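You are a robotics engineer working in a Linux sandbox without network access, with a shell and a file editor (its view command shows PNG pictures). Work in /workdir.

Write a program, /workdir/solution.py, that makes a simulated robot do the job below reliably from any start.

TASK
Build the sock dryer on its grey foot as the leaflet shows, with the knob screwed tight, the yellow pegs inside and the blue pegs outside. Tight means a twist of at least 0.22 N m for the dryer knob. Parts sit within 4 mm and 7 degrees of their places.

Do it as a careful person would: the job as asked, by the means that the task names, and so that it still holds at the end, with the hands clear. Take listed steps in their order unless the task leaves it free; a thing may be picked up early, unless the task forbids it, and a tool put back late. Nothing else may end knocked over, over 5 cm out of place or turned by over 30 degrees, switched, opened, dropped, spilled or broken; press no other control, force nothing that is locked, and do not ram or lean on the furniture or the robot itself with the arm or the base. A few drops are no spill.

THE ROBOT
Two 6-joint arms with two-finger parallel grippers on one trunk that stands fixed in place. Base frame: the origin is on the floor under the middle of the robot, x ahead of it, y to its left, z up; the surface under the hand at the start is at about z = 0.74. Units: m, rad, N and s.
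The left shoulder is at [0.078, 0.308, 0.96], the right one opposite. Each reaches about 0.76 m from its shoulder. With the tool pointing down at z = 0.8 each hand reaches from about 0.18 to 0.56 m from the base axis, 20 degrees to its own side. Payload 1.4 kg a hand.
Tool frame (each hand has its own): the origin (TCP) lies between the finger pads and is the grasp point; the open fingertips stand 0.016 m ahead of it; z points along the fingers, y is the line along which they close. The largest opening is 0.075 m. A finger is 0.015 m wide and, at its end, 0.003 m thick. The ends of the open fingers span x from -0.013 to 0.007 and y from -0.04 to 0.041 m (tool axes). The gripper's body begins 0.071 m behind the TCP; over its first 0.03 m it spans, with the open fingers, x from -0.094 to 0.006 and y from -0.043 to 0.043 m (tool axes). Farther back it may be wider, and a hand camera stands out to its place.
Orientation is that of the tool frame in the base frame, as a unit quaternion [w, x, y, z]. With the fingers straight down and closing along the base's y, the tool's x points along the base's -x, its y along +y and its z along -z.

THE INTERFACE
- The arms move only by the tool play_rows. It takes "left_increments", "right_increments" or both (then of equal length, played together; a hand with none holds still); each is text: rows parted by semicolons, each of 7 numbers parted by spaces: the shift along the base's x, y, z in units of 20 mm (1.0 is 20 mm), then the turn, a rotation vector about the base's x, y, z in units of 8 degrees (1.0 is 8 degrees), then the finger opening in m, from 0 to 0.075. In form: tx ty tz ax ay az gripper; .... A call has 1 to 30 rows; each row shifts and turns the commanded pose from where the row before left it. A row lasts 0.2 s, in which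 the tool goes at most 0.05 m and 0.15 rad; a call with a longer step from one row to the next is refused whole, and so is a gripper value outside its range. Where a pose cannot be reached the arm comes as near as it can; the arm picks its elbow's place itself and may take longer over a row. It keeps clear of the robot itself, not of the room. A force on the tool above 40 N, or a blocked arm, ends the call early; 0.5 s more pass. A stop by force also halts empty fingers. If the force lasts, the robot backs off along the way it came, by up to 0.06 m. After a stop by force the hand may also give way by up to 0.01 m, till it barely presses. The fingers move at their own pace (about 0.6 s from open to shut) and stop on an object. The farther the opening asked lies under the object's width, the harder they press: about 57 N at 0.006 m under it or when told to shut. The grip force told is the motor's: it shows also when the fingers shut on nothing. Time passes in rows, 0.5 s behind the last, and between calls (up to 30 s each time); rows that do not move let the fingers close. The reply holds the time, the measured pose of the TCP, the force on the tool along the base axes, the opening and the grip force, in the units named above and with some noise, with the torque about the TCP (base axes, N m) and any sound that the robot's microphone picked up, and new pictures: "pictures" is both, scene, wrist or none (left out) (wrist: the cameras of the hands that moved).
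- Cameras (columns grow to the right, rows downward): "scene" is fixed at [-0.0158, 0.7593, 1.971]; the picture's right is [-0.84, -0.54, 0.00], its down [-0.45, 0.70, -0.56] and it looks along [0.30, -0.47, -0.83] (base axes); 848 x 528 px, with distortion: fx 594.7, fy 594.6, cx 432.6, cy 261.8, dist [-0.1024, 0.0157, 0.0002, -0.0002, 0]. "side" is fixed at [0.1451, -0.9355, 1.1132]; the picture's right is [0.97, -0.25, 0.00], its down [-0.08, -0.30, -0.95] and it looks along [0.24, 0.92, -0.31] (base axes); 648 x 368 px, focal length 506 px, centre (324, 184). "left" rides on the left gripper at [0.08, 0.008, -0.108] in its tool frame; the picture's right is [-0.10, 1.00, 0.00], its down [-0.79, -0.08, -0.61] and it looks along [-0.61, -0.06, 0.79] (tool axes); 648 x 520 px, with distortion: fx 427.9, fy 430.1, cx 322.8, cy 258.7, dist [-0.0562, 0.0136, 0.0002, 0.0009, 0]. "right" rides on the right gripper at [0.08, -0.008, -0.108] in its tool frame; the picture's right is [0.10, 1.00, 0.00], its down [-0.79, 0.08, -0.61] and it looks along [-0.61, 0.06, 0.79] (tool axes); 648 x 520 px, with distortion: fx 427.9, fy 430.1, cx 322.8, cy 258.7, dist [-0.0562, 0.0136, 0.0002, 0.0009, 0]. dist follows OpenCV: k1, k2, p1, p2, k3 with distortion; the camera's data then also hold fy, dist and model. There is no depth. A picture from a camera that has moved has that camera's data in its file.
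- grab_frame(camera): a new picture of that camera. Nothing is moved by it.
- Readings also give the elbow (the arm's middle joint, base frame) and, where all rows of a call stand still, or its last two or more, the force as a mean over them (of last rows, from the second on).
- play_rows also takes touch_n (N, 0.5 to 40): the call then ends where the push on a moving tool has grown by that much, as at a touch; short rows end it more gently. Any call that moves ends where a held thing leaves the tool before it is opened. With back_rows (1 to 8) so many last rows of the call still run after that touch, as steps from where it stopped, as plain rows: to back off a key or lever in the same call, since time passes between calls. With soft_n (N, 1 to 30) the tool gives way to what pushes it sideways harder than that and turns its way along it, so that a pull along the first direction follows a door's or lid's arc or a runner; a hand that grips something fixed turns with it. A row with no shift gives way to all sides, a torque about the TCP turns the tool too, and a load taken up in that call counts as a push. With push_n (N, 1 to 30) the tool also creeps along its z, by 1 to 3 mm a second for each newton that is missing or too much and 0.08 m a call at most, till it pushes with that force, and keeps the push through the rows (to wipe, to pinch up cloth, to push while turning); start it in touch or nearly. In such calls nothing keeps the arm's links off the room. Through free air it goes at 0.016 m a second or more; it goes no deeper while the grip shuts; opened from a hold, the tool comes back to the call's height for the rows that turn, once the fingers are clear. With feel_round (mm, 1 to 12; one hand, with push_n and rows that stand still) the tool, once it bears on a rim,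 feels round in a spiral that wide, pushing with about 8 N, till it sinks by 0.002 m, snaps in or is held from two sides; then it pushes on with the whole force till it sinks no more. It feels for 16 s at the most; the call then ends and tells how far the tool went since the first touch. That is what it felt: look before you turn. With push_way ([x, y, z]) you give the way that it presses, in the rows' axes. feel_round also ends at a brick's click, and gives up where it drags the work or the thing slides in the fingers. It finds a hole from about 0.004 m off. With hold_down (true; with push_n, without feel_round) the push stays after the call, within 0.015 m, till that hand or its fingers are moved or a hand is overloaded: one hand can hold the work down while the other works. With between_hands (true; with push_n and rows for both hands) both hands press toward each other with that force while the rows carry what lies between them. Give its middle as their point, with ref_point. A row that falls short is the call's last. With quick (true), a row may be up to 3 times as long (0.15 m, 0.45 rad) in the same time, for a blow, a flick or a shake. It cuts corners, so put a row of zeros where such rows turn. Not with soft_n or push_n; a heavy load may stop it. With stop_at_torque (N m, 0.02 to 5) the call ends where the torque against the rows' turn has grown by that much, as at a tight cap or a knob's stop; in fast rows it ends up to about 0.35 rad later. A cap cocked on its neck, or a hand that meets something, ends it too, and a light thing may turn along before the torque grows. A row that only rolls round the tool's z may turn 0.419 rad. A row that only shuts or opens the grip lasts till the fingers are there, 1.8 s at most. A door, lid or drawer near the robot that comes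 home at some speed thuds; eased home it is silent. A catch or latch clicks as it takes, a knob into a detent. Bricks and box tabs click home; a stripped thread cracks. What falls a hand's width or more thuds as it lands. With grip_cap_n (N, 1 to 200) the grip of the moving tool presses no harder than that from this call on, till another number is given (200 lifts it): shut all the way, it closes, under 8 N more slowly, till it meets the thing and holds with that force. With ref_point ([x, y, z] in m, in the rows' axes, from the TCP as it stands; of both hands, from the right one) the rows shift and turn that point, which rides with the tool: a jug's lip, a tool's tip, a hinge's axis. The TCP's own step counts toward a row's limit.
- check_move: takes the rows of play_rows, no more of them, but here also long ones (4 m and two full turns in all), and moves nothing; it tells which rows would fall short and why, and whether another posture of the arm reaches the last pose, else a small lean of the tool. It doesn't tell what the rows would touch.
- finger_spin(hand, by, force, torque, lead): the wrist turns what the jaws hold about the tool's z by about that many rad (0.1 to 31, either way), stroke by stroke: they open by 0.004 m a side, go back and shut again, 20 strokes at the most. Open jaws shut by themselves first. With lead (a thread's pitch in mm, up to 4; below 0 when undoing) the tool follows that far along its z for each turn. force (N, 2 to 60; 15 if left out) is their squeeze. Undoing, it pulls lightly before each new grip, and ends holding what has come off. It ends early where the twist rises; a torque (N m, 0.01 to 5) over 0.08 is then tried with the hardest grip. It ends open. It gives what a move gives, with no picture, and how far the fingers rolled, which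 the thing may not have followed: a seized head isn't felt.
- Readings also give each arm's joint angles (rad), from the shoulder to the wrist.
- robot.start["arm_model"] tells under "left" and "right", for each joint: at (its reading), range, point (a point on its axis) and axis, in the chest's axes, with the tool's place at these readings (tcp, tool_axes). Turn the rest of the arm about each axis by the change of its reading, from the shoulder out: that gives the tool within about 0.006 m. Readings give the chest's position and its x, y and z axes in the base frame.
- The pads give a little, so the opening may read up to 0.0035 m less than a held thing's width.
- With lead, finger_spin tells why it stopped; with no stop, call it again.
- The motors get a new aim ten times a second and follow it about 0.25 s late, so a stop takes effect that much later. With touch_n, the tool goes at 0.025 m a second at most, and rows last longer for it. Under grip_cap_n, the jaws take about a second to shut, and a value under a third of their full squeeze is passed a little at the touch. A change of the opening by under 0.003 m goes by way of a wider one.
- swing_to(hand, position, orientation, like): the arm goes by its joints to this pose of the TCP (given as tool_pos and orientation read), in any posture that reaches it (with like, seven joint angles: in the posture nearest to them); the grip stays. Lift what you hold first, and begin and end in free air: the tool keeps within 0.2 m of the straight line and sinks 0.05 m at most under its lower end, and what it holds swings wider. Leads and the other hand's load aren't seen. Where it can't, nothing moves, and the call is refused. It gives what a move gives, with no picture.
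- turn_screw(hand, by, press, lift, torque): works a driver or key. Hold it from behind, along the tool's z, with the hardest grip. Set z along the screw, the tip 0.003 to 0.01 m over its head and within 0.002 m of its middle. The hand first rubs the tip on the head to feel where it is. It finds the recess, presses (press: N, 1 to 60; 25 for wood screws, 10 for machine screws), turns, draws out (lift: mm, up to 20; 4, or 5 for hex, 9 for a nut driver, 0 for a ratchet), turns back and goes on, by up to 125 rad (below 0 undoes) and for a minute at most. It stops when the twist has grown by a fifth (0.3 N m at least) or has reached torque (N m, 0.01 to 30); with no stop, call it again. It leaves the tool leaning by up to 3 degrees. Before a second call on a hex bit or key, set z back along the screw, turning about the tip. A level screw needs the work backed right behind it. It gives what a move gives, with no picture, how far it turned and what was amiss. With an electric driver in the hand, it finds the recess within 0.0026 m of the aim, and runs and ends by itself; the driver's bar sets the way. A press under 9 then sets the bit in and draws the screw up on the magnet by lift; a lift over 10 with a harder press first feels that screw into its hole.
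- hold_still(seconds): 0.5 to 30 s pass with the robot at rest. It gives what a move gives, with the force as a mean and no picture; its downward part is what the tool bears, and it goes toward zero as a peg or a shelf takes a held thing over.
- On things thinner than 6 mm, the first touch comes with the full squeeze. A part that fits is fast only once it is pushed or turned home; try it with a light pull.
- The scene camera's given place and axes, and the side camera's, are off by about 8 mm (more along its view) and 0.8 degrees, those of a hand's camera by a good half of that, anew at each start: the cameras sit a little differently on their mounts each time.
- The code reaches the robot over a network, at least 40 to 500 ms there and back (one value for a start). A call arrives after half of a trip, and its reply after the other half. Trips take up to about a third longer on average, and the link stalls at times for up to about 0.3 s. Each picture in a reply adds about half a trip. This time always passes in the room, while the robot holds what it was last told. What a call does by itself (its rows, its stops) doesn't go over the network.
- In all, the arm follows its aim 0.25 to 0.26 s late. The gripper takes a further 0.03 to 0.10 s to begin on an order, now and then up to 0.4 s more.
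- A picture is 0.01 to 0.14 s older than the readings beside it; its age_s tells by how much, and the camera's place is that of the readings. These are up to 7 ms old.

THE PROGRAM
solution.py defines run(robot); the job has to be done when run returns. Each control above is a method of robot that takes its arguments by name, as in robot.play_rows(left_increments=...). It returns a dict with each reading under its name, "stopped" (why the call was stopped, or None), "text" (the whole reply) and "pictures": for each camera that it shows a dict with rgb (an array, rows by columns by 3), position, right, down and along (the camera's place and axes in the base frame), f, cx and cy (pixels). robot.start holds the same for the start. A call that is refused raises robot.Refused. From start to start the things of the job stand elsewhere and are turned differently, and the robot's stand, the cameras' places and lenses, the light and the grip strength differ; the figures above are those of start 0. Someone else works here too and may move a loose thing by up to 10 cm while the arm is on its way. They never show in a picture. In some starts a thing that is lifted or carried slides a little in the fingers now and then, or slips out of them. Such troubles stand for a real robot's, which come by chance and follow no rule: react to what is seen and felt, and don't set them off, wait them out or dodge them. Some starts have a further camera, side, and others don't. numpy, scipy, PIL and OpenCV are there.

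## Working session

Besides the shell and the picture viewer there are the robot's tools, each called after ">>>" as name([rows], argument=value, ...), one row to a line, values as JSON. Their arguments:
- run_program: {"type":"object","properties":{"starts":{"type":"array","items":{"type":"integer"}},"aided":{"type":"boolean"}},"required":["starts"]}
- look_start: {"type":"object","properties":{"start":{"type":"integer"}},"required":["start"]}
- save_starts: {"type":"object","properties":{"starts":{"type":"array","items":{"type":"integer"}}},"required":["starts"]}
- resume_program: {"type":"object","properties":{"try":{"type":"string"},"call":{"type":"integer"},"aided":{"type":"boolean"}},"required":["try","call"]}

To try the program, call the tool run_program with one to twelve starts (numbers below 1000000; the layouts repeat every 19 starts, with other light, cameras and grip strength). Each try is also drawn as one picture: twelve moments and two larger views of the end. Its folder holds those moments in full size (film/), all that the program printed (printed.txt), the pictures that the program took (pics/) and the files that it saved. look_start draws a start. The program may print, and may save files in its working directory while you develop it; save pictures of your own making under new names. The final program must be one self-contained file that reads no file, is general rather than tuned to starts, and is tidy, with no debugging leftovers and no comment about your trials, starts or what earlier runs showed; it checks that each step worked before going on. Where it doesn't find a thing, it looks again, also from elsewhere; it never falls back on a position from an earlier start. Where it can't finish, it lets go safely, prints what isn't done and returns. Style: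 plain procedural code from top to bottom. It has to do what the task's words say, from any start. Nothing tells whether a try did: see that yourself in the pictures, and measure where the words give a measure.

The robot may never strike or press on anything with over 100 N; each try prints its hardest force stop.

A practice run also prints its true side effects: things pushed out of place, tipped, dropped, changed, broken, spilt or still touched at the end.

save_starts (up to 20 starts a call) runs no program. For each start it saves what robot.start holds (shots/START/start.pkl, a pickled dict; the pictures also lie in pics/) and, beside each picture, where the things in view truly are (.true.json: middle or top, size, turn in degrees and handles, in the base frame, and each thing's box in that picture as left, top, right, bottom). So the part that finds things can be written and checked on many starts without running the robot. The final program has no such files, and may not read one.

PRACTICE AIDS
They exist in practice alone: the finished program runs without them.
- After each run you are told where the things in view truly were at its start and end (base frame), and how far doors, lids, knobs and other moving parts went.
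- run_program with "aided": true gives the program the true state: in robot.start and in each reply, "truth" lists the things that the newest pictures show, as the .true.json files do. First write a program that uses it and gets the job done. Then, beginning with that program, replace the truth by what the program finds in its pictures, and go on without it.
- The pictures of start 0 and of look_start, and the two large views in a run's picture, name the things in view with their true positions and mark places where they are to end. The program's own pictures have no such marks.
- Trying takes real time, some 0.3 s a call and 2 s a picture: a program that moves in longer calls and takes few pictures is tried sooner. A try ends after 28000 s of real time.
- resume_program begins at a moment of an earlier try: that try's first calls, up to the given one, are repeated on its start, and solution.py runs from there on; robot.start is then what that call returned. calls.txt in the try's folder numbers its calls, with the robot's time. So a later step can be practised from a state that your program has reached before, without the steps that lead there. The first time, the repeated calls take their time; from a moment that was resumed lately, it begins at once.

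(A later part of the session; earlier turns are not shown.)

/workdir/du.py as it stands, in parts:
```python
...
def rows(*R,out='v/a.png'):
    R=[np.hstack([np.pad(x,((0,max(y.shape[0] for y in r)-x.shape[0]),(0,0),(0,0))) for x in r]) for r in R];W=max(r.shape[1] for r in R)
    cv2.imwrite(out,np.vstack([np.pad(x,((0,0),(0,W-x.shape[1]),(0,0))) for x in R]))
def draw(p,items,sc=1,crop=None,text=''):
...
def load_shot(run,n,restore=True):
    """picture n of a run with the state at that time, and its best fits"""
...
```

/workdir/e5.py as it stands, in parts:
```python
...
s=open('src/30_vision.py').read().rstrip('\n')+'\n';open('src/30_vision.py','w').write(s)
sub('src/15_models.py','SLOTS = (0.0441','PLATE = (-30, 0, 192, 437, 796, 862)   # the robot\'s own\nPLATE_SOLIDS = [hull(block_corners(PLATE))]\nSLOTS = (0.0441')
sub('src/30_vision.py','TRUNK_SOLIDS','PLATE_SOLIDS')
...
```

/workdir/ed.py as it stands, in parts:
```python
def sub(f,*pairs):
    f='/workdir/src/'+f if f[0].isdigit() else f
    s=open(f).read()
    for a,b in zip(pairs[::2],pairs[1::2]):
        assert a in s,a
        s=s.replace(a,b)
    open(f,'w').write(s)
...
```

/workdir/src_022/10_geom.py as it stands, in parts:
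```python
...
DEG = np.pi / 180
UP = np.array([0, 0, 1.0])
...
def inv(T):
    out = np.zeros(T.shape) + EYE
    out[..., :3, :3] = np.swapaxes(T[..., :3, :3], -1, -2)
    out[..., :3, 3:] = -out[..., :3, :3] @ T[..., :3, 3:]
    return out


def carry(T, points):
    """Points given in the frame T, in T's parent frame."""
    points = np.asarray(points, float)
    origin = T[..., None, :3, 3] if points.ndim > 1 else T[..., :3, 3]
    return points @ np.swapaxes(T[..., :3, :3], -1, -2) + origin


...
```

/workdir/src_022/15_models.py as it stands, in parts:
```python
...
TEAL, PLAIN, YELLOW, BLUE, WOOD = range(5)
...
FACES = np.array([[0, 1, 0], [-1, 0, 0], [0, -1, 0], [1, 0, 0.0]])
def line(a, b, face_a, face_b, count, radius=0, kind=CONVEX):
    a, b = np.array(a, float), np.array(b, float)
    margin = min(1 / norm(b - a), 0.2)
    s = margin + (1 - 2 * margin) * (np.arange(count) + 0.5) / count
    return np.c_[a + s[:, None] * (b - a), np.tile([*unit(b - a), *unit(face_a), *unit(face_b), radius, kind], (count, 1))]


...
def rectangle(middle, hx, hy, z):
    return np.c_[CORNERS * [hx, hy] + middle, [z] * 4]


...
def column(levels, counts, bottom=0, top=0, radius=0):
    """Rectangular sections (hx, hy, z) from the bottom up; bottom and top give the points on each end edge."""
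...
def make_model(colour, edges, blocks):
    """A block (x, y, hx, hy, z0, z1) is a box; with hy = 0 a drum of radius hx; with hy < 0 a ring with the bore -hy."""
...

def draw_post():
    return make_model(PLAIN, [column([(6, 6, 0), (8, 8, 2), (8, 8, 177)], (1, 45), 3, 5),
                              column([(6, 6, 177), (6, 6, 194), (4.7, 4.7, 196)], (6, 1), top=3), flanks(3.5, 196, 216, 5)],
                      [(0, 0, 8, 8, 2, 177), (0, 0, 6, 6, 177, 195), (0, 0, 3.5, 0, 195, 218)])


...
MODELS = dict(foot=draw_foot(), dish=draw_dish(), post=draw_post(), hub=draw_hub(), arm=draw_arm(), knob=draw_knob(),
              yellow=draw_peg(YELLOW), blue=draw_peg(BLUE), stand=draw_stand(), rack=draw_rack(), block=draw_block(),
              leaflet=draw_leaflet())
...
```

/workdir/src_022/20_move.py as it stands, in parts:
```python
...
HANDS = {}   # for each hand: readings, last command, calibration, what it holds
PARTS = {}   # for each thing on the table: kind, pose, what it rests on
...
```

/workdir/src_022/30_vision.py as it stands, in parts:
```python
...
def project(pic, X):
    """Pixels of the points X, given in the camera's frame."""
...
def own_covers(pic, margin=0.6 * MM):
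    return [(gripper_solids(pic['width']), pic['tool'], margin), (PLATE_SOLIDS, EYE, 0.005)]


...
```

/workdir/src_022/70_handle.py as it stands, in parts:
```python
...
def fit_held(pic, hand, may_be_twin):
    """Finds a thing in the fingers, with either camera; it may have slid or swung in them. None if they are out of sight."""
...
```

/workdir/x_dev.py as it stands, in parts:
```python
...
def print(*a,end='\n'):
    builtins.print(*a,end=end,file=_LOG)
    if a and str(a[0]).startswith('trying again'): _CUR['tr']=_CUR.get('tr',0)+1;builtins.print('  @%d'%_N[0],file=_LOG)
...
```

View /workdir/v/a.png

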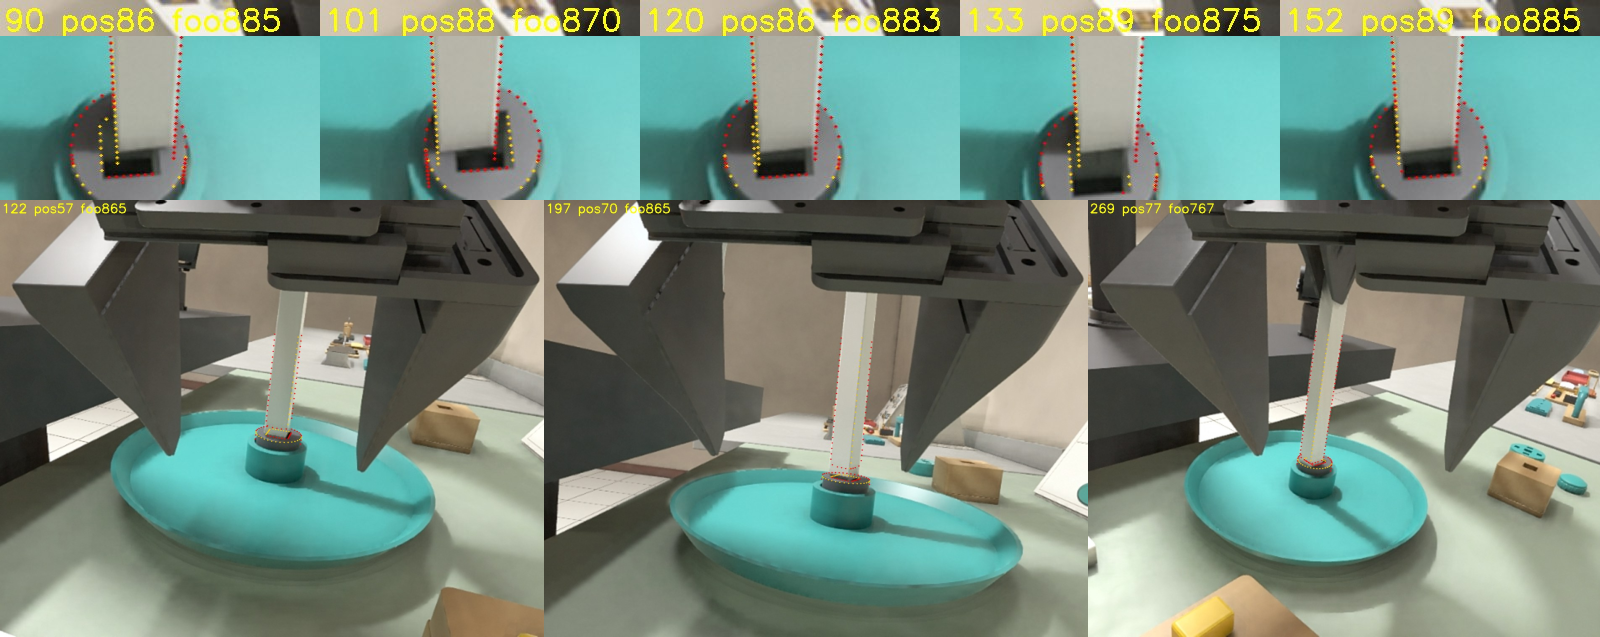

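```bash
cd /workdir && cat src/30_vision.py && cat du.py
```

```text
# ---------------------------------------------------------------- fitting drawings to pictures

VAGUE = np.diag(np.repeat([0.05, 0.5], 3) ** -2)
NO_FIT = dict(score=0, match=0, count=0, shown=0, evidence=-99, lead=-99)


def ramp(value, low, high):
    return np.clip((value - low) / (high - low), 0, 1)


def chroma(rgb, blur):
    g = np.log(cv2.GaussianBlur(rgb.astype(np.float32), (0, 0), blur) + 4)
    return g[..., 0] - g[..., 1], g[..., 2] - g[..., 1]


def layers(pic):
    """The picture's tones (times 50) and how much each pixel has of each colour (0 to 255)."""
    if 'layers' not in pic:
        g = np.sqrt(pic['rgb'].astype(np.float32) / 255 + 0.01) * 100
        tones = g @ np.array([[1 / 3, 1.5, 0.75], [1 / 3, -1.5, 0.75], [1 / 3, 0, -1.5]], np.float32)
        a, b = (c - np.float32(t) for c, t in zip(chroma(pic['rgb'], 0.9), HANDS[pic['hand']]['table_colour']))
        yellow = ramp(-b, 0.5, 0.75) * ramp(a, 0, 0.1)
        colours = [ramp(-a, 0.12, 0.3) * ramp(b, 0.26, 0.19),
                   ramp(a + b, 0.05, 0.12) * ramp(np.abs(a - 0.08), 0.16, 0.1) * ramp(np.abs(b - 0.13), 0.19, 0.14),
                   yellow, ramp(b, 0.25, 0.4) * ramp(-a, 0, 0.12), ramp(a, 0.15, 0.24) * ramp(-b, 0.05, 0.15) * (1 - yellow)]
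        pic['layers'] = (cv2.GaussianBlur(tones, (0, 0), 0.6) * 50).astype(np.int16), (np.array(colours) * 255).astype(np.uint8)
    return pic['layers']


def project(pic, X):
    """Pixels of the points X, given in the camera's frame."""
    x, y = (X[..., k] / np.maximum(X[..., 2], 1e-4) for k in (0, 1))
    k1, k2, p1, p2 = pic.get('dist', np.zeros(5))[:4]
    r2 = np.minimum(x * x + y * y, 2.0)
    s = 1 + k1 * r2 + k2 * r2 * r2
    return np.stack([pic['f'] * (x * s + 2 * p1 * x * y + p2 * (r2 + 2 * x * x)) + pic['cx'],
                     pic.get('fy', pic['f']) * (y * s + p1 * (r2 + 2 * y * y) + 2 * p2 * x * y) + pic['cy']], -1)


def sight_line(pic, uv):
    K = np.array([[pic['f'], 0, pic['cx']], [0, pic.get('fy', pic['f']), pic['cy']], [0, 0, 1.0]])
    xy = cv2.undistortPoints(np.array([[uv]], float), K, np.array(pic.get('dist', np.zeros(5)), float))
    return np.r_[xy.ravel(), 1]


def in_picture(pic, X, uv, border=3):
    height, width = pic['rgb'].shape[:2]
    return (X[..., 2] > 0.02) & (uv > border).all(-1) & (uv < [width - 1 - border, height - 1 - border]).all(-1)


def hidden(eye, X, solids, grow=-0.0003):
    """Which of the points X have one of the solids between them and the eye."""
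    ray = X - eye
    out = np.zeros(len(X), bool)
    for planes in solids:
        speed = ray @ planes[:, :3].T
        speed[np.abs(speed) < 1e-12] = 1e-12
        t = -(planes[:, :3] @ eye + planes[:, 3] - grow) / speed
        enter, leave = np.where(speed < 0, t, 0).max(1), np.where(speed > 0, t, 9).min(1)
        out |= (enter < leave) & (enter < 1 - 0.001 / norm(ray)) & (leave > 0)
    return out


def covered(pic, X, covers):
    """Which points (base frame) are behind one of the covers: (solids, pose, margin)."""
    out = np.zeros(len(X), bool)
    for solids, T, grow in covers:
        back = inv(T)
        out[~out] = hidden(carry(back, pic['T'][:3, 3]), carry(back, X[~out]), solids, grow)
    return out


def outline(pic, model, T, covers):
    """The model's visible edge points: rows, points (part frame), pixels, outward normals, whether a crease."""
    E = model['edges']
    along, A, B, radius, kind = E[:, 3:6], E[:, 6:9], E[:, 9:12], E[:, 12:13], E[:, 13]
    view = inv(pic['T']) @ T
    eye = inv(view)[:3, 3]
    v = unit(eye - E[:, :3])
    a, b, end_on = (A * v).sum(1), (B * v).sum(1), (along * v).sum(1)
    out = unit(np.cross(along, v))
    out *= np.where(kind == ROUND, A[:, 0], np.sign((out * (A + B)).sum(1)))[:, None]
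    toward = unit(v - along * end_on[:, None])
    s = np.clip(radius / np.maximum(((eye - E[:, :3]) * toward).sum(1), 1e-4)[:, None], 0, 0.9)
    crease = (a > 0) & (b > 0) & (kind != ROUND)
    X = E[:, :3] + radius * np.where(crease[:, None], unit(A + B), out * np.sqrt(1 - s * s) + toward * s)
    uv = project(pic, carry(view, X))
    facing = np.choose(kind.astype(int), [np.maximum(a, b), 1, np.minimum(a, b) - 0.12, -a * b]) > 0
    rows = np.nonzero(facing & (np.abs(end_on) < 0.97) & in_picture(pic, carry(view, X), uv))[0]
    rows = rows[~hidden(eye, X[rows], model['solids'])]
    rows = rows[~covered(pic, carry(T, X[rows]), covers)]
    X, uv = X[rows], uv[rows]
    tangent, outward = (project(pic, carry(view, X + 1e-4 * d[rows])) - uv for d in (along, out))
    normal = unit(tangent[:, ::-1] * [1, -1])
    normal *= np.where((outward * normal).sum(1) < 0, -1, 1)[:, None]
    return rows, X, uv, normal, crease[rows]


def colour_at(pic, colour, uv):
    maps = layers(pic)[1]
    u, v = (np.clip(uv[..., k].round().astype(int), 0, maps.shape[2 - k] - 1) for k in (0, 1))
    return maps[colour, v, u] / 255


def nearest_edges(pic, uv, normal, colour, crease, span):
    """For each point: the offset of the likeliest edge along its normal, and how far to trust it."""
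    s = np.arange(-span - 1.5, span + 1.6, 0.5)
    track = uv[:, None] + s[None, :, None] * normal[:, None]
    tones = 0
    for k in (-1.5, 0, 1.5):
        at = (track + k * (normal[:, ::-1] * [1, -1])[:, None]).astype(np.float32)
        tones = tones + cv2.remap(layers(pic)[0], at[..., 0], at[..., 1], cv2.INTER_LINEAR, borderMode=cv2.BORDER_REPLICATE) / 150
    slope = norm(tones[:, 2:] - tones[:, :-2])
    inside, outside = (colour_at(pic, colour[:, None], track[:, 2:-2] + k * normal[:, None]) for k in (-2.2, 2.2))
    liking = (0.3 + 0.7 * inside) * (1 - 0.4 * outside * ~crease[:, None])
    peak = (slope[:, 1:-1] >= slope[:, 2:]) & (slope[:, 1:-1] > slope[:, :-2])
    merit = peak * np.sqrt(np.minimum(slope[:, 1:-1], 12)) * liking * np.exp(-0.5 * (s[2:-2] / (0.6 * span)) ** 2)
    k, r = merit.argmax(1), np.arange(len(uv))
    before, top, after = slope[r, k], slope[r, k + 1], slope[r, k + 2]
    offset = s[k + 2] + np.clip(0.25 * (before - after) / np.minimum(before - 2 * top + after, -1e-6), -0.5, 0.5)
    return offset, ramp(top, 0.5, 2.5) * (merit.max(1) > 0), inside[r, k]


def fit(pic, model, guess, axes, doubt, covers, start=None, spans=(6, 4, 3, 2, 2)):
    """Refines a pose. doubt: how far the guess may be off along and about the axes of the frame 'axes'."""
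    to_camera, from_part = inv(pic['T']) @ axes, inv(axes) @ guess
    x = np.zeros(6) if start is None else twist(inv(axes) @ start @ inv(from_part))
    prior = np.diag(np.asarray(doubt, float) ** -2)
    for span in spans:
        rows, X, uv, normal, crease = outline(pic, model, axes @ delta(x) @ from_part, covers)
        if len(rows) < 12:
            return dict(NO_FIT, T=guess)
        offset, trust, inside = nearest_edges(pic, uv, normal, model['edges'][rows, 14].astype(int), crease, span)
        J = np.array([((project(pic, carry(to_camera @ delta(x + e) @ from_part, X)) - uv) * normal).sum(1) / 1e-6
                      for e in np.eye(6) * 1e-6]).T
        share, step = np.where(crease, 0.35, 1.0), np.zeros(6)
        for power in (1, 1, 2, 2):
            weight = 0.5 * trust * share * (0.4 + 0.6 * inside) / (1 + ((J @ step - offset) / (0.25 * span)) ** 2) ** power
            H = J.T @ (J * weight[:, None])
            step = np.linalg.solve(H + prior, J.T @ (weight * offset) - prior @ x)
        x = x + step
    good = ramp(np.abs(J @ step - offset), 1.3, 0.6) * ramp(trust, 0, 0.4) * share
    unbiased = x + np.linalg.solve(H + VAGUE, J.T @ (weight * (offset - J @ step)))
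    tinted = (good * (0.3 + 0.7 * ramp(inside, 0, 0.5))).sum()
    spill = (colour_at(pic, model['edges'][rows, 14].astype(int), uv + 4 * normal) * ~crease).sum()
    return dict(T=axes @ delta(x) @ from_part, score=tinted / share.sum(), match=good.sum() / share.sum(), count=good.sum(),
                evidence=0.85 * (good.sum() + tinted) - 0.7 * share.sum() - 1.5 * spill, lead=2 * good.sum() - share.sum(), shown=len(rows),
                strain=np.sqrt(x @ prior @ x), axes=axes, spread=np.linalg.inv(H + prior),
                unbiased=axes @ delta(unbiased) @ from_part, information=H + VAGUE)


def scan(pic, model, poses, reach, covers):
    """Slides each pose over the picture by up to reach pixels; gives (match, pose), the best first."""
    drawn = [(T, outline(pic, model, T, covers)) for T in poses]
    drawn = [(T, o) for T, o in drawn if len(o[0]) >= 12]
    if not drawn:
        return []
    tones, colours = layers(pic)
    pixels = np.vstack([o[2] for _, o in drawn])
    corner = pixels.min(0).astype(int) - 5 - reach
    size = pixels.max(0).astype(int) + 6 + reach - corner
    used = np.unique(model['edges'][:, 14]).astype(int)
    move = np.c_[np.eye(2), -corner].astype(np.float32)
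    patch = cv2.warpAffine(tones, move, tuple(size), borderMode=cv2.BORDER_REPLICATE).astype(np.float32) / 50
    patch = cv2.GaussianBlur(patch, (0, 0), 0.8)
    gx, gy = cv2.Sobel(patch, -1, 1, 0, scale=1 / 8), cv2.Sobel(patch, -1, 0, 1, scale=1 / 8)
    power = (gx * gx + gy * gy).sum(2)
    gain = 1 / ((np.sqrt(power) + 1e-3) * (np.sqrt(power) + 1.5))
    tint = cv2.warpAffine(colours[used].max(0), move, tuple(size)).astype(np.float32) / 255
    field = cv2.GaussianBlur(np.dstack([(gx * gx - gy * gy).sum(2) * gain, 2 * (gx * gy).sum(2) * gain, tint]), (0, 0), 1.0)
    found = []
    for T, (_, X, uv, normal, crease) in drawn:
        stencil = np.zeros((*(size - 2 * reach)[::-1], 3), np.float32)
        share = np.where(crease, 0.35, 1.0)
        for layer, side, value in ((0, 0, normal[:, 0] ** 2 - normal[:, 1] ** 2), (1, 0, 2 * normal.prod(1)),
                                   (2, -2.5, 0.5), (2, 3, -0.25 * ~crease)):
            u, v = (uv + side * normal - corner - reach).round().astype(int).T
            np.add.at(stencil[..., layer], (v, u), value * share / (share.sum() + 15))
        _, match, _, at = cv2.minMaxLoc(cv2.matchTemplate(field, stencil, cv2.TM_CCORR))
        middle = carry(inv(pic['T']) @ T, X.mean(0))
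        moved = sight_line(pic, project(pic, middle) + at - reach) * middle[2]
        found.append((match, shift(pic['T'][:3, :3] @ (moved - middle)) @ T))
    return sorted(found, key=lambda f: -f[0])


def take_picture(hand, pic=None):
    """A new picture of the hand's camera, with the camera's pose as well as it is known."""
    pic = dict(pic or STATE['robot'].grab_frame(camera=hand)['pictures'][hand], hand=hand)
    read = delta(twist(frame(pic['right'], pic['down'], pic['along'], pic['position']))) @ inv(CAMERA_MOUNT[hand])
    take_reading(hand, joints(hand, read))
    pic.update(q=HANDS[hand]['q'], width=HANDS[hand]['width'], other_tool=tool(OTHER[hand]), other_width=HANDS[OTHER[hand]]['width'])
    return place_camera(pic)


def place_camera(pic):
    pic['tool'] = tool_at(pic['hand'], pic['q'])
    pic['T'] = pic['tool'] @ HANDS[pic['hand']]['mount']
    return pic


def in_view(pic, points, covers):
    """Pixels of the points (base frame), and which of them are in view."""
    X = carry(inv(pic['T']), points)
    uv = project(pic, X)
    seen = in_picture(pic, X, uv) & (norm(X) < 0.62)
    seen[seen] = ~covered(pic, points[seen], covers)
    return uv, seen


def own_covers(pic, margin=0.6 * MM):
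    return [(gripper_solids(pic['width']), pic['tool'], margin), (PLATE_SOLIDS, EYE, 0.005)]


def learn_table_colour(hand, pictures):
    """Colours are judged against the bare table's."""
    grid = np.mgrid[0.2:0.62:0.01, -0.55:0.55:0.01, TABLE:TABLE + 0.5].reshape(3, -1).T
    samples = []
    for pic in pictures:
        uv, seen = in_view(pic, grid, own_covers(pic, 2 * MM))
        u, v = uv[seen].astype(int).T
        samples.append(np.stack([c[v, u] for c in chroma(pic['rgb'], 1.5)], -1))
    samples = np.vstack(samples)
    colour = max(samples[::25], key=lambda s: (norm(samples - s) < 0.04).sum())
    HANDS[hand]['table_colour'] = np.median(samples[norm(samples - colour) < 0.06], axis=0)


def learn_mount(hand, pictures):
    """Finds from the fingers' outline how the camera sits on the gripper."""
    fits = []
    for pic in pictures:
        model = draw_fingers(pic['width'])
        _, start = scan(pic, model, [pic['tool'] @ shift(UP * z) for z in np.arange(-16, 17, 2) * MM], 40, [])[0]
        found = fit(pic, model, pic['tool'], pic['T'], [0.006] * 3 + [0.005] * 3, [], start)
        fits.append((found['score'], twist(inv(found['T']) @ pic['T'])))
    fits.sort(key=lambda f: -f[0])
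    HANDS[hand]['mount'] = delta(np.median([f[1] for f in fits[:3]], axis=0))
from core import *
import core,pickle,os,time
np.set_printoptions(precision=2,suppress=True,linewidth=200)
if os.path.exists('/workdir/v/a.png'): os.remove('/workdir/v/a.png')
def rows(*R,out='v/a.png'):
    R=[np.hstack([np.pad(x,((0,max(y.shape[0] for y in r)-x.shape[0]),(0,0),(0,0))) for x in r]) for r in R];W=max(r.shape[1] for r in R)
    cv2.imwrite(out,np.vstack([np.pad(x,((0,0),(0,W-x.shape[1]),(0,0))) for x in R]))
def draw(p,items,sc=1,crop=None,text=''):
    im=cv2.resize((255*(p['rgb'][...,::-1]/255.)**0.75).astype(np.uint8),None,fx=sc,fy=sc,interpolation=cv2.INTER_CUBIC if sc>=1 else cv2.INTER_AREA);U=[]
    for m,T,cov in items:
        i,X,uv,nn,cr=outline(p,m,T,cov);U+=list(uv)
        for u,c in zip(uv,cr): cv2.circle(im,tuple((((u+.5)*sc-.5)*16).astype(int)),12,(0,200,255) if c else (0,0,255),-1,cv2.LINE_AA,4)
    if crop:
        c=((np.min(U,0)+np.max(U,0))/2*sc).astype(int) if U else np.array(im.shape[1::-1])//2
        im=np.pad(im,((crop[1],)*2,(crop[0],)*2,(0,0)))[c[1]:c[1]+2*crop[1],c[0]:c[0]+2*crop[0]]
    im=im[::-1,::-1].copy();cv2.putText(im,text,(4,14),0,.5,(0,255,255),1);return im
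class Fake: pass
def load_survey(s,run='009'):
    log=pickle.load(open(f'runs/{run}_start{s}/log.pkl','rb'));r=Fake();r.start=log[0];set_up(r)
    P=[take_picture(h,p) for r in log for h,p in r['pictures'].items() if h in SIDE]
    for p in P: p['other_tool']=shift([0,0,3])
    for h in SIDE:
        Ph=[p for p in P if p['hand']==h];learn_table_colour(h,Ph);learn_mount(h,Ph[:4])
    for p in P: place_camera(p)
    return P,log[0]['truth']
def truth_poses(t):
    """candidate poses for a truth entry"""
    n=t['name'].split();k=n[-1] if n[-1]!='peg' else n[0];B=shift(t['centre'])@turn(2,t['yaw']*DEG)
    mid=dict(foot=.026,dish=.013,post=.107,hub=.011,knob=.009,yellow=-.02,blue=-.02)
    if k!='arm': return k,[B@shift(-UP*mid[k])]
    o=shift([-.0475,0,.005])
    if t['tilt']>60: return k,[B@turn(0,s*np.pi/2)@o for s in(1,-1)]
    return k,[B@turn(1,t['tilt']*DEG)@o]
STARTS=(19,23,24,26,28,30,33,36)
def restore(D):
    P,H,A=D;HANDS.update(H);PARTS.clear();PARTS.update(A);return P
def fitdims(fn,par,free,views,spans=(8,6,4,3,3,2,2,2),sd=3.):
    """views: list of dict(pic,T,doubt,cov); each view has own pose with prior about T"""
    par=dict(par);p0=dict(par)
    for v in views: v['x']=np.zeros(6)
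    for span in spans:
        m=fn(**par);ms=[fn(**dict(par,**{k:par[k]+1e-3})) for k in free];H=np.eye(len(free))/sd**2;g=-np.array([par[k]-p0[k] for k in free])/sd**2;keep=[];res=[]
        for v in views:
            A=v.get('axes',shift(carry(v['T'],m['middle'])));pose=lambda x:A@delta(x)@inv(A)@v['T'];p=v['pic'];T=pose(v['x']);v['fit']=T
            r,X,uv,nn,cr=outline(p,m,T,v['cov'])
            if len(r)<12: continue
            off,tr,ins=nearest_edges(p,uv,nn,m['edges'][r,14].astype(int),cr,span);w=.5*tr*np.where(cr,.35,1)*(.4+.6*ins)/(1+(off/(.35*span))**2);res+=list(np.abs(off))
            Jp=np.array([((project(p,carry(inv(p['T'])@pose(v['x']+e),X))-uv)*nn).sum(1)/1e-6 for e in np.eye(6)*1e-6]).T;Jd=np.zeros((len(r),len(free)))
            for j,mj in enumerate(ms):
                r2,X2,uv2,_,_=outline(p,mj,T,v['cov']);_,a,b=np.intersect1d(r,r2,return_indices=True);Jd[a,j]=np.clip(((uv2[b]-uv[a])*nn[a]).sum(1)/1e-3,-9,9)
            pr=np.diag(np.array(v['doubt'])**-2.);Hp=np.linalg.inv(Jp.T@(Jp*w[:,None])+pr);gp=Jp.T@(w*off)-pr@v['x'];B=Jp.T@(Jd*w[:,None])
            H+=Jd.T@(Jd*w[:,None])-B.T@Hp@B;g+=Jd.T@(w*off)-B.T@Hp@gp;keep.append((v,Hp,gp,B))
        d=np.linalg.solve(H,g)
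        for j,k in enumerate(free): par[k]+=d[j]
        for v,Hp,gp,B in keep: v['x']=v['x']+Hp@(gp-B@d)
    print({k:round(float(v),2) for k,v in par.items()},'sd',np.sqrt(np.diag(np.linalg.inv(H))),'res %.2f'%np.median(res),len(keep))
    return par

def compare(truth):
    out=[]
    for t in truth:
        if 'peg' in t['name']: continue
        k,Ts=truth_poses(t);C=[(norm(error_about(middle_of(p),p['T'],T)[:3]),n,T) for n,p in PARTS.items() if p['kind']==k for T in Ts]
        if not C: out.append(k+':MISSING');continue
        C=[(d+.02*norm(twist(inv(T)@PARTS[n]['T'])[3:])*(k=='arm'),d,n,T) for d,n,T in C];_,d,n,T=min(C,key=lambda c:c[0]);r=twist(inv(T)@PARTS[n]['T'])[3:]
        a=norm(r) if k=='arm' else 0 if k=='dish' else abs(wrap(heading(PARTS[n]['T'])-heading(T),np.pi/2))
        out.append('%s:%.0f/%.0f%s'%(n,d*1000,a/DEG,'!!' if d>.013 or a>5*DEG else ''))
    return ' '.join(out)
import json
def layout(s):
    r=Fake();r.start=pickle.load(open(f'shots/{s}/start.pkl','rb'));set_up(r);seen={}
    for f in('scene','side','left','right'):
        f=f'shots/{s}/pics/000_{f}.true.json'
        if os.path.exists(f):
            for t in json.load(open(f))['things']: seen[tuple(t['centre'])]=t
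    pegs=[t for t in seen.values() if 'peg' in t['name']];c=np.mean([t['centre'] for t in pegs],0);n=0
    assert len(pegs)==8,(s,len(pegs))
    S=shift([c[0],c[1],TABLE])@turn(2,pegs[0]['yaw']*DEG);add_part('stand','stand',S)
    for k,(col,T) in enumerate(zip(STAND_PEGS,STAND_PLACES)): add_part(col+str(k),col,S@T,on='stand')
    for t in seen.values():
        if 'peg' in t['name']: continue
        k,Ts=truth_poses(t);name=k+str(n)*(k=='arm');n+=k=='arm';add_part(name,k,Ts[(s+n)%len(Ts)])
        if k=='post': add_part('block','block',Ts[0]@inv(POST_IN_BLOCK));PARTS['post']['on']='block'
    for h in SIDE: take_reading(h,joints(h,HOME[h]))
def seat_now(name,goal):
    on,seat=places_for(PARTS[name]['kind'])[goal];PARTS[name].update(T=PARTS[on]['T']@seat,on=on,state='fitted')
import glob,re
from PIL import Image
def load_cp(run,n):
    d=glob.glob('/workdir/runs/'+run+'*')[0];c=max(k for k in (int(os.path.basename(f)[2:-4]) for f in glob.glob(d+'/cp*.pkl')) if k<=n)
    k,_,S,H,A=pickle.load(open(f'{d}/cp{c}.pkl','rb'));STATE.update(S);HANDS.update(H);PARTS.clear();PARTS.update({n:dict(p,model=MODELS[p['kind']]) for n,p in A.items()});return d
def load_call(run,n,cp=True):
    d=load_cp(run,n) if cp else glob.glob('/workdir/runs/'+run+'*')[0];L={int(l.split()[0]):l for l in open(d+'/texts.txt')}
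    l=L[max(k for k in L if k<=n and 'tool_pos' in L[k])];r={}
    for f in l.split(' | '):
        m=re.search(r'((left|right)_[a-z_ ]+): (.*)',f)
        if m:
            try: r[m[1]]=eval(m[3])
            except: pass
    take_reply(r);h=re.search("'camera': '(\\w+)'",L[n])[1];off=min(L)-1
    G=[k for k in L if 'grab_frame' in L[k]];f=sorted(glob.glob(f'{d}/pics/*.png'),key=lambda f:int(os.path.basename(f).split('_')[0]))[G.index(n)-len(G)];p=json.load(open(f[:-3]+'json'));p['rgb']=np.array(Image.open(f))[...,:3]
    return take_picture(h,p)
def load_shot(run,n,restore=True):
    """picture n of a run with the state at that time, and its best fits"""
    d=glob.glob('/workdir/runs/'+run+'*')[0];D=pickle.load(open(f'{d}/f{n:04d}.pkl','rb'))
    if restore:
        load_cp(run,max(n,15));H,A=D['snap']
        for h in SIDE: HANDS[h].update(H[h])
        PARTS.clear();PARTS.update({k:dict(p,model=MODELS[p['kind']]) for k,p in A.items()})
    G=[int(l.split()[0]) for l in open(d+'/texts.txt') if ' grab_frame ' in l[:20]]
    f=sorted(glob.glob(f'{d}/pics/*.png'),key=lambda f:int(os.path.basename(f).split('_')[0]))[G.index(n)-len(G)]
    return dict(D['pic'],rgb=np.array(Image.open(f))[...,:3]),D['fits']
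```

```bash
cd /workdir && cat src/50_find.py
```

```text
# ---------------------------------------------------------------- finding things

CELL = 0.005
GRID = np.stack(np.meshgrid(np.arange(0.15, 0.84, CELL), np.arange(-0.64, 0.66, CELL), indexing='ij'), -1)
ROUGH = [0.04, 0.04, 0.025, 0.07, 0.07, 0.15]
FINE = [0.006, 0.006, 0.003, 0.012, 0.012, 0.12]
FIXTURES = ('stand', 'rack', 'block', 'leaflet')


def lying(kind, pose, height):
    """A resting pose with the model's middle over the origin at this height (mm)."""
    return shift(UP * height * MM) @ pose @ shift(-MODELS[kind]['middle'])


def turns(count, period=2 * np.pi):
    return turn(2, np.arange(count) * period / count)


def either_way(poses):
    return [turn(2, yaw * DEG) @ T for T in poses for yaw in (0, 180)]


SQUARE = list(turns(8, np.pi / 2))
AS_LAID_OUT = dict(
    foot=SQUARE, dish=[EYE], hub=SQUARE, knob=[EYE], block=SQUARE, stand=either_way([EYE]), rack=[EYE], leaflet=[EYE],
    arm=either_way([lying('arm', turn(0, np.pi / 2), 9), lying('arm', turn(0, -np.pi / 2), 9),
                    lying('arm', turn(1, 11 * DEG), 6.4), lying('arm', EYE, 19.5)]))
FALLEN = dict(
    arm=either_way([lying('arm', turn(0, np.pi), 14.5)]), hub=[lying('hub', T @ turn(0, np.pi), 11) for T in SQUARE],
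    knob=[lying('knob', turn(0, np.pi), 9.5)], post=either_way([lying('post', turn(1, np.pi / 2), 8)]),
    **{colour: either_way([lying(colour, turn(1, 92.5 * DEG) @ turn(2, np.pi / 2), 5.9), lying(colour, turn(1, 83 * DEG), 7.6)])
       for colour in ('yellow', 'blue')})
# What gives a kind away from above: colours, their height, and patches (x, y, hx, hy) of them; hy = 0 is a disc.
CUES = dict(foot=([PLAIN], 0.018, [(0, 0, 66, 0)]), dish=([TEAL], 0.01, [(0, 0, 114, 0)]), hub=([TEAL], 0.014, [(0, 0, 28, 0)]),
            knob=([TEAL], 0.009, [(0, 0, 20, 0)]), block=([WOOD], 0.025, [(0, 0, 42, 0)]), arm=([PLAIN], 0.016, [(0, 0, 54, 9)]),
            stand=([YELLOW, BLUE], 0.075, [(*T[:2, 3] / MM, 11, 8) for T in STAND_PLACES]),
            rack=([WOOD], 0.014, [(0, s * 30, 90, 7) for s in (1, -1)]), leaflet=([PLAIN], 0.002, [(12, 0, 12, 213)]),
            post=([PLAIN], 0.012, [(0, 0, 100, 8)]), yellow=([YELLOW], 0.008, [(0, 0, 30, 7)]), blue=([BLUE], 0.008, [(0, 0, 30, 7)]))


def rests_of(kind):
    return AS_LAID_OUT.get(kind, []) + FALLEN.get(kind, [])


def add_part(name, kind, T, on=None):
    PARTS[name] = dict(kind=kind, model=MODELS[kind], T=T, on=on, state='fixed' if kind in FIXTURES else 'loose', mark=None,
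                       failed=0, homes=[])


def riders(name):
    return [other for other, part in PARTS.items() if part['on'] == name and part['state'] == 'loose']


def appearance(name):
    """The drawing to fit for a thing, and the things in it: the stand has its pegs' heads, the block its post."""
    part = PARTS[name]
    others = riders(name) if part['kind'] in ('stand', 'block') else []
    return joined(part['model'], [(HEADS.get(PARTS[o]['kind'], PARTS[o]['model']), inv(part['T']) @ PARTS[o]['T'])
                                  for o in others]), [name, *others]


def as_laid_out(kind):
    if kind == 'leaflet':
        return dict(MODELS[kind], solids=[])
    if kind == 'stand':
        return joined(MODELS[kind], [(HEADS[colour], T) for colour, T in zip(STAND_PEGS, STAND_PLACES)])
    return joined(MODELS[kind], [(MODELS['post'], POST_IN_BLOCK)] if kind == 'block' else [])


def covers_for(pic, middle, size, leave_out=(), margin=0.8 * MM):
    """All that may hide a thing of this size from the camera."""
    eye = pic['T'][:3, 3]
    way = middle - eye
    covers = own_covers(pic) + [(gripper_solids(pic['other_width']), pic['other_tool'], 0.003)]
    for name, part in PARTS.items():
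        to = middle_of(part) - eye
        along = np.clip(to @ way / (way @ way), 0, 1)
        if name not in leave_out and norm(to - along * way) < part['model']['size'] + size + 0.005:
            covers.append((part['model']['solids'], part['T'], margin))
    return covers


def from_above(pictures, colours, height):
    """How much of the colours the pictures show at each cell of the grid, and how often the cell was seen."""
    points = np.c_[GRID.reshape(-1, 2), np.full(GRID[..., 0].size, height)]
    total, count = np.zeros(len(points)), np.zeros(len(points))
    for pic in pictures:
        covers = own_covers(pic, 3 * MM) + [(p['model']['solids'], p['T'], 0.008 if name == 'leaflet' else 0.003)
                                            for name, p in PARTS.items() if name != 'rack' and p['on'] != 'stand']
        uv, seen = in_view(pic, points, covers)
        total[seen] += np.max([colour_at(pic, colour, uv[seen]) for colour in colours], 0)
        count += seen
    return (total / np.maximum(count, 1)).reshape(GRID.shape[:2]), count.reshape(GRID.shape[:2])


def proposals(pictures, cue, level=TABLE):
    """Places where the pictures show the cue with other colours round it: (match, pose), the best first."""
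    colours, height, patches = cue
    amount, count = from_above(pictures, colours, level + height)
    reach = int(max(np.hypot(abs(x) + hx, abs(y) + hy) for x, y, hx, hy in patches) * MM / CELL) + 8
    cells = np.stack(np.meshgrid(*[np.arange(-reach, reach + 1) * CELL] * 2, [0], indexing='ij'), -1)[:, :, 0]
    blocks = np.array([(*patch, -999, 999) for patch in patches]) * MM
    yaws = np.arange(-90, 90, 6) * DEG if patches[0][3] else np.zeros(1)
    seen = (count > 0).astype(np.float32)
    matches = []
    for yaw in yaws:
        local = cells @ turn(2, yaw)[:3, :3]
        out = block_distance(blocks, local)
        inside, around = out < 0.001, (out > 0.007) & (out < 0.02 + 0.1 * height)
        if patches[0][3] > 100:
            around &= local[..., 0] < 0.015
        match = 0
        for sign, area in ((1, inside), (-1, around)):
            kernel = (area / area.sum()).astype(np.float32)
            known = cv2.filter2D(seen, -1, kernel, borderType=cv2.BORDER_CONSTANT)
            match = match + sign * cv2.filter2D(amount.astype(np.float32), -1, kernel, borderType=cv2.BORDER_CONSTANT) / (0.25 + 0.75 * known)
        matches.append(match)
    best, which = np.max(matches, 0), np.argmax(matches, 0)
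    peaks = np.argwhere((best >= cv2.dilate(best, np.ones((7, 7), np.uint8))) & (best > 0.22))
    return sorted([(best[i, j], shift([*GRID[i, j], level]) @ turn(2, yaws[which[i, j]])) for i, j in peaks], key=lambda p: -p[0])


def range_to(pic, point):
    return norm(point - pic['T'][:3, 3])


def at_height(pic, T, point, height):
    """Slides a pose along the line of sight till its point (part frame) is at this height."""
    at = carry(T, point)
    way = at - pic['T'][:3, 3]
    return shift(way * (height - at[2]) / min(way[2], -0.05)) @ T


def track(pic, model, guess, doubt, reach, leave_out=(), about=None, yaws=(0,)):
    """Fits a drawing that is expected within reach (m) of the guess, at one of the yaws. The doubt holds about its middle or the given point."""
    middle = carry(guess, model['middle'])
    covers = covers_for(pic, middle, model['size'] + reach, leave_out)
    best = scan(pic, model, guess @ turn(2, yaws), int(min(reach * pic['f'] / range_to(pic, middle), 70)) + 2, covers)
    if not best:
        return dict(NO_FIT, T=guess)
    spans = (10, 8, 6, 4, 3, 2, 2) if reach > 0.02 else (6, 4, 3, 2, 2)
    return fit(pic, model, guess, shift(middle if about is None else about), doubt, covers, best[0][1], spans)


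def best_views(pictures, model, T, leave_out=()):
    """The pictures that show a good share of the thing, the best first."""
    middle, points = carry(T, model['middle']), carry(T, model['edges'][::3, :3])
    shares = [in_view(pic, points, covers_for(pic, middle, model['size'], leave_out))[1].mean() for pic in pictures]
    order = np.argsort([range_to(pic, middle) - 0.6 * share for pic, share in zip(pictures, shares)])
    return [pictures[k] for k in order if shares[k] > 0.35]


def is_long(model):
    """Whether the thing's turn on the table is plain from its outline."""
    return (model['blocks'][:, 3] > 0).any() and model['size'] > 0.03


def identify(pictures, model, place, rests, rough=False, leave_out=()):
    """Tries the resting poses at a place. Gives how well the pictures bear out the best, its pose and its fits."""
    views = best_views(pictures, model, place @ rests[0], leave_out)[:9 if rough else 4]
    doubt = ROUGH if rough else FINE
    best = (0, None, [])
    for pic in views[:2]:
        middle = carry(place @ rests[0], model['middle'])
        covers = covers_for(pic, middle, model['size'] + 0.02, leave_out)
        reach = int(min((0.04 if rough else 0.018) * pic['f'] / range_to(pic, middle), 60))
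        swings = turn(2, np.arange(-15, 16, 5) * DEG) if len(rests) > 1 and is_long(model) else [EYE]
        tried = [(*hit, rest) for rest in rests for hit in scan(pic, model, place @ swings @ rest, reach, covers)[:1]]
        for _, T, rest in sorted(tried, key=lambda t: -t[0])[:4]:
            T = at_height(pic, T, model['middle'], carry(place @ rest, model['middle'])[2])
            first = fit(pic, model, T, shift(carry(T, model['middle'])), doubt, covers, None, (10, 8, 6, 4, 3, 2))
            if first['score'] < 0.3:
                continue
            base = first['T'] @ inv(rest)
            T = shift([*base[:2, 3], place[2, 3]]) @ turn(2, heading(base)) @ rest
            fits = [(view, track(view, model, T, doubt, 0.05 if rough else 0.011, leave_out)) for view in views]
            support = sum(f['score'] * f['shown'] for _, f in fits) / (30 + sum(f['shown'] for _, f in fits))
            best = max(best, (support, T, fits), key=lambda b: b[0])
        if best[0] > 0.8:
            break
    return best


def note(name, T, fits, doubt=ON_TABLE):
    """Takes a thing's new place and lets its sightings count in the calibration."""
    set_pose(name, T)
    new_mark(name, doubt)
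    for pic, found in fits:
        if found['score'] > 0.55 and found['count'] > 30:
            add_sighting(pic, PARTS[name]['mark'], found)


def names_of(kind):
    return [name for name, part in PARTS.items() if part['kind'] == kind]


def missing():
    return [kind for kind, wanted in WANTED.items() if len(names_of(kind)) < wanted and kind not in STATE['absent']]


def fitted(kind):
    return [name for name in names_of(kind) if PARTS[name]['state'] == 'fitted']


def forget(name):
    for other in [other for other, part in PARTS.items() if part['on'] == name]:
        forget(other)
    del PARTS[name]


def taken(model, T):
    """Whether a known thing fills the place of this one."""
    balls = stuffing(model)
    return clearance((carry(T, balls[:, :3]), balls[:, 3])) < -0.007


def discover(pictures, kind, sure, first_time):
    """Adds the missing things of a kind. At first all lie as laid out; later they may have fallen, also into the dish."""
    rough = first_time and kind in ('foot', 'dish', 'stand')
    rests = AS_LAID_OUT.get(kind, []) if first_time else rests_of(kind)
    groups = [[pic] for pic in pictures] if rough else [pictures]
    places = [p for group in groups for p in proposals(group, CUES[kind])[:10]]
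    if kind in FALLEN and 'dish' in PARTS and not first_time:
        dish = PARTS['dish']['T']
        places += [p for p in proposals(pictures, CUES[kind], dish[2, 3] + 0.0032) if norm((p[1] - dish)[:2, 3]) < 0.11]
    doubtful = []
    for _, place in sorted(places, key=lambda p: -p[0])[:4 + 2 * WANTED[kind]] if rests else []:
        if kind in missing() and all(norm(middle_of(PARTS[o]) - place[:3, 3]) > 0.03 for o in names_of(kind)):
            found = identify(pictures, as_laid_out(kind), place, rests, rough)
            if found[0] > 0.65:
                enter(pictures, kind, found, rough)
            elif found[0] > sure:
                doubtful.append(found)
    for found in sorted(doubtful, key=lambda f: -f[0]):
        enter(pictures, kind, found, rough)


def enter(pictures, kind, found, rough):
    _, T, fits = found
    if kind not in missing() or kind in FALLEN and taken(MODELS[kind], T):
        return
    name = kind if WANTED[kind] == 1 else next(kind + str(k) for k in range(9) if kind + str(k) not in PARTS)
    add_part(name, kind, T)
    note(name, T, [] if kind == 'leaflet' else fits)
    if kind == 'block':
        add_part('post', 'post', T @ POST_IN_BLOCK, on=name)
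    if kind == 'stand':
        for k, (colour, place) in enumerate(zip(STAND_PEGS, STAND_PLACES)):
            add_part(colour + str(k), colour, T @ place, on=name)
    calibrate(8 if rough else 2)
    for pic in pictures:
        place_camera(pic)


# The large things come first: they calibrate the arms for the small ones.
WANTED = dict(foot=1, dish=1, stand=1, block=1, leaflet=1, hub=1, knob=1, rack=1, arm=4, post=1, yellow=4, blue=4)


def discover_all(pictures, sure, first_time):
    for kind in WANTED:
        if kind in missing():
            discover(pictures, kind, sure, first_time)


# ---------------------------------------------------------------- looking

SURVEY = [((0.23, 0.38, 0.96), -70, 0), ((0.29, 0.17, 1.0), -30, -2), ((0.36, 0.16, 0.97), -15, 14),
          ((0.36, 0.42, 0.98), 5, 12), ((0.24, 0.22, 0.96), 70, 0)]


def share_seen(hand, T, points, leave_out):
    """The share of the points that the hand's camera would see from the tool pose T."""
    pic = dict(HANDS[hand]['lens'], tool=T, T=T @ HANDS[hand]['mount'], width=OPEN,
               other_tool=tool(OTHER[hand]), other_width=HANDS[OTHER[hand]]['width'])
    middle = points.mean(0)
    return in_view(pic, points, covers_for(pic, middle, norm(points - middle).max(), leave_out, 0.003))[1].mean()


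def viewpoints(hand, points, near, far, leave_out=(), liking=lambda sight: -0.3 * sight[:, 2]):
    """Free poses for a look at the points, as (merit, share seen, hand, tool pose). liking judges lines of sight."""
    random, count, middle = STATE['random'], 1500, points.mean(0)
    R = pointing(np.zeros((count, 3)), random.uniform(-np.pi, np.pi, count), random.uniform(-30, 50, count) * DEG)
    R = R @ turn(0, random.normal(0, 0.15, count))
    rays = unit(np.c_[random.uniform(-0.12, 0.12, count), random.uniform(-0.35, 0.1, count), np.ones(count)])
    poses = shift(middle - carry(R @ HANDS[hand]['mount'] @ shift(rays * random.uniform(near, far, (count, 1))), np.zeros(3))) @ R
    poses[0] = tool(hand)
    q = joints_for(hand, poses, 2)
    way = middle - (poses @ HANDS[hand]['mount'])[:, :3, 3]
    merit = liking(unit(way)) - 1.5 * norm(way) - 0.25 * norm((q - HANDS[hand]['q']) * JOINT_REACH) + np.minimum(slack(q), 0.25)
    order, best = np.argsort(-merit)[slack(q[np.argsort(-merit)]) > 0.08], []
    for first in range(0, len(order), 150):
        if len(best) < 30:
            some = order[first:first + 150]
            balls = arm_balls(hand, q[some], poses[some], OPEN)
            best += list(some[(clearance(balls) > 0.026) & (gap_to_other_hand(hand, balls) > 0.044)][:40])
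    shares = [share_seen(hand, poses[k], points, leave_out) for k in best]
    return [(merit[k] + 2 * share, share, hand, poses[k]) for k, share in zip(best, shares)]


def free_hands():
    return [hand for hand in SIDE if not HANDS[hand]['holds']]


def picture_of(points, near=0.2, far=0.36, leave_out=(), **options):
    """Takes a picture of the points with the free hand that can see them best."""
    views = [(-9, 0, None, None)]
    for farther in (0, 0.08, 0.18):
        views += [view for hand in free_hands() for view in viewpoints(hand, points, near + farther / 2, far + farther, leave_out, **options)]
        _, share, hand, T = max(views, key=lambda v: v[0])
        if share > 0.5:
            break
    if hand is None:
        raise Trouble('no place to look from')
    if norm(twist(inv(tool(hand)) @ T)) > 0.01:
        travel(hand, T)
    if HANDS[hand]['opening'] < OPEN:
        fingers(hand, OPEN)
    return take_picture(hand)


def next_to_see(pictures, kind, near, tried):
    """Points round the likeliest place of a missing thing: where its colour shows, or where no picture has looked."""
    colours, height, _ = CUES[kind]
    amount, count = from_above(pictures, colours, TABLE + height)
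    points = np.dstack([GRID, np.full(count.shape, TABLE + height)])
    bare = clearance((points.reshape(-1, 1, 3) + UP * 0.004, np.zeros(1))).reshape(count.shape) > 0.004
    bare &= (GRID[..., 0] > 0.165) & (GRID[..., 0] < 0.76) & (np.abs(GRID[..., 1]) < 0.56)
    interest = cv2.GaussianBlur(bare * (amount * 5 + (count == 0)), (0, 0), 0.04 / CELL)
    interest *= 1 / (1 + (norm(GRID - near[:2]) / (0.6 if near[2] == 0 else 0.12)) ** 2)
    for place in tried:
        interest *= 1 - 0.9 * np.exp(-0.5 * (norm(GRID - place) / 0.06) ** 2)
    tried.append(GRID.reshape(-1, 2)[interest.argmax()])
    return points[::3, ::3][(bare & (norm(GRID - tried[-1]) < 0.09))[::3, ::3]]


def search(pictures, near, first_time=False):
    """Looks from one place after another till all things are known."""
    tried = []
    for attempt in range(12):
        if pictures:
            discover_all(pictures, 0.65 if attempt < 3 else 0.55 if attempt < 7 else 0.47, first_time)
        if not missing():
            return
        try:
            pictures.append(picture_of(next_to_see(pictures, missing()[0], near, tried), 0.24, 0.4))
        except Trouble as trouble:
            print('looking elsewhere:', trouble)
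    print('not found so far:', ', '.join(missing()))
    STATE['absent'] += [kind for kind in missing() if kind in ('rack', 'leaflet')]


def survey(robot):
    """Both hands look over the table from a few places high above it."""
    pictures = [take_picture(hand, robot.start['pictures'][hand]) for hand in SIDE]
    for position, yaw, lean in SURVEY:
        poses = {hand: pointing(np.multiply(position, [1, s, 1]), yaw * s * DEG, lean * DEG) for hand, s in SIDE.items()}
        follow({hand: paced(hand, straight(hand, poses[hand])) for hand in SIDE})
        pictures += [take_picture(hand) for hand in SIDE]
    for hand in SIDE:
        own = [pic for pic in pictures if pic['hand'] == hand]
        learn_table_colour(hand, own)
        learn_mount(hand, own[:4])
        HANDS[hand]['lens'] = own[0]
    search([place_camera(pic) for pic in pictures], STATE['lost_at'], True)
```

```bash
cd /workdir && python - <<'E'
from ed import sub
sub('src/15_models.py',"""def draw_post():
    return make_model(PLAIN, [column([(6, 6, 0), (8, 8, 2), (8, 8, 177)], (1, 45), 3, 5),
""","""def draw_post():
    brim = rectangle((0, 0), 8, 8, 2)
    return make_model(PLAIN, [column([(6, 6, 0), (8, 8, 2), (8, 8, 177)], (1, 45), 3, 5),
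                              *[line(brim[i], brim[(i + 1) % 4], FACES[i], FACES[i] - UP, 7) for i in range(4)],
""")
E
python build.py x_dev.py && cat > t70.py <<'E'
from du import *
import sys
new=MODELS['post'];E=new['edges'];ring=(np.abs(E[:,2]-.002)<1e-6)&(np.abs(E[:,5])<1e-6);old=dict(new,edges=E[~ring]);print(ring.sum())
IM=[]
for s in range(70,82):
    run='022_start%d'%s;d='runs/'+run
    for f in sorted(glob.glob(d+'/f0*.pkl')):
        D=pickle.load(open(f,'rb'));H,A=D['snap'];h=D['pic']['hand']
        if H[h]['holds']=='post': break
    n=int(f[-8:-4]);out=[]
    for m in (old,new):
        p,_=load_shot(run,n);PARTS['post']['model']=m;g=p['tool']@HANDS[h]['grasp'];F=fit_held(p,h,False)
        out.append('%s m%d'%((carry(inv(g),F['T'][:3,3])*1e3).round(1),F['match']*100))
        if m is new:
            im=draw(p,[(m,F['T'],own_covers(p))],3);u=project(p,carry(inv(p['T']),F['T'][:3,3]));u=(np.array(im.shape[1::-1])-u*3).astype(int);IM.append(np.pad(im,((100,100),(100,100),(0,0)))[u[1]:u[1]+200,u[0]:u[0]+200])
    print(s,n,h,*out, 'lean %.0f'%(np.arctan2(-inv(HANDS[h]['grasp'])[2,0],-inv(HANDS[h]['grasp'])[2,2])/DEG))
rows(IM[:6],IM[6:])
E
python t70.py
```

```text
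2787 lines
28
70 99 left [1.4 5.1 1.9] m91 [1.4 5.1 1.9] m91 lean 36
71 100 left [-0.9 -0.2  1.9] m91 [-0.9 -0.2  1.9] m91 lean 18
72 149 left [  3.7   0.8 -10. ] m91 [  3.6   0.8 -10.1] m91 lean 18
73 147 left [-0.5 -0.2  1.3] m81 [-0.5 -0.2  1.3] m81 lean 30
74 86 left [1.6 3.1 4.6] m88 [1.4 1.5 5. ] m88 lean 12
75 122 left [-0.2  0.6  1.7] m89 [-0.2  0.6  1.7] m89 lean 24
76 112 left [-1.2 -4.2  0.7] m87 [-1.2 -4.2  0.7] m87 lean 30
77 98 left [-0.2  0.   0.9] m84 [-0.2  0.   0.9] m84 lean 30
78 106 left [0.7 0.9 1.2] m79 [0.7 0.9 1.2] m79 lean 30
79 74 left [2.1 0.4 1.1] m85 [2.1 0.4 1.1] m84 lean 18
80 137 left [-1.3 -0.9  1.7] m89 [-1.3 -0.9  1.7] m89 lean 24
81 103 left [0.3 1.3 2.1] m90 [0.3 1.3 2.1] m90 lean 24
```

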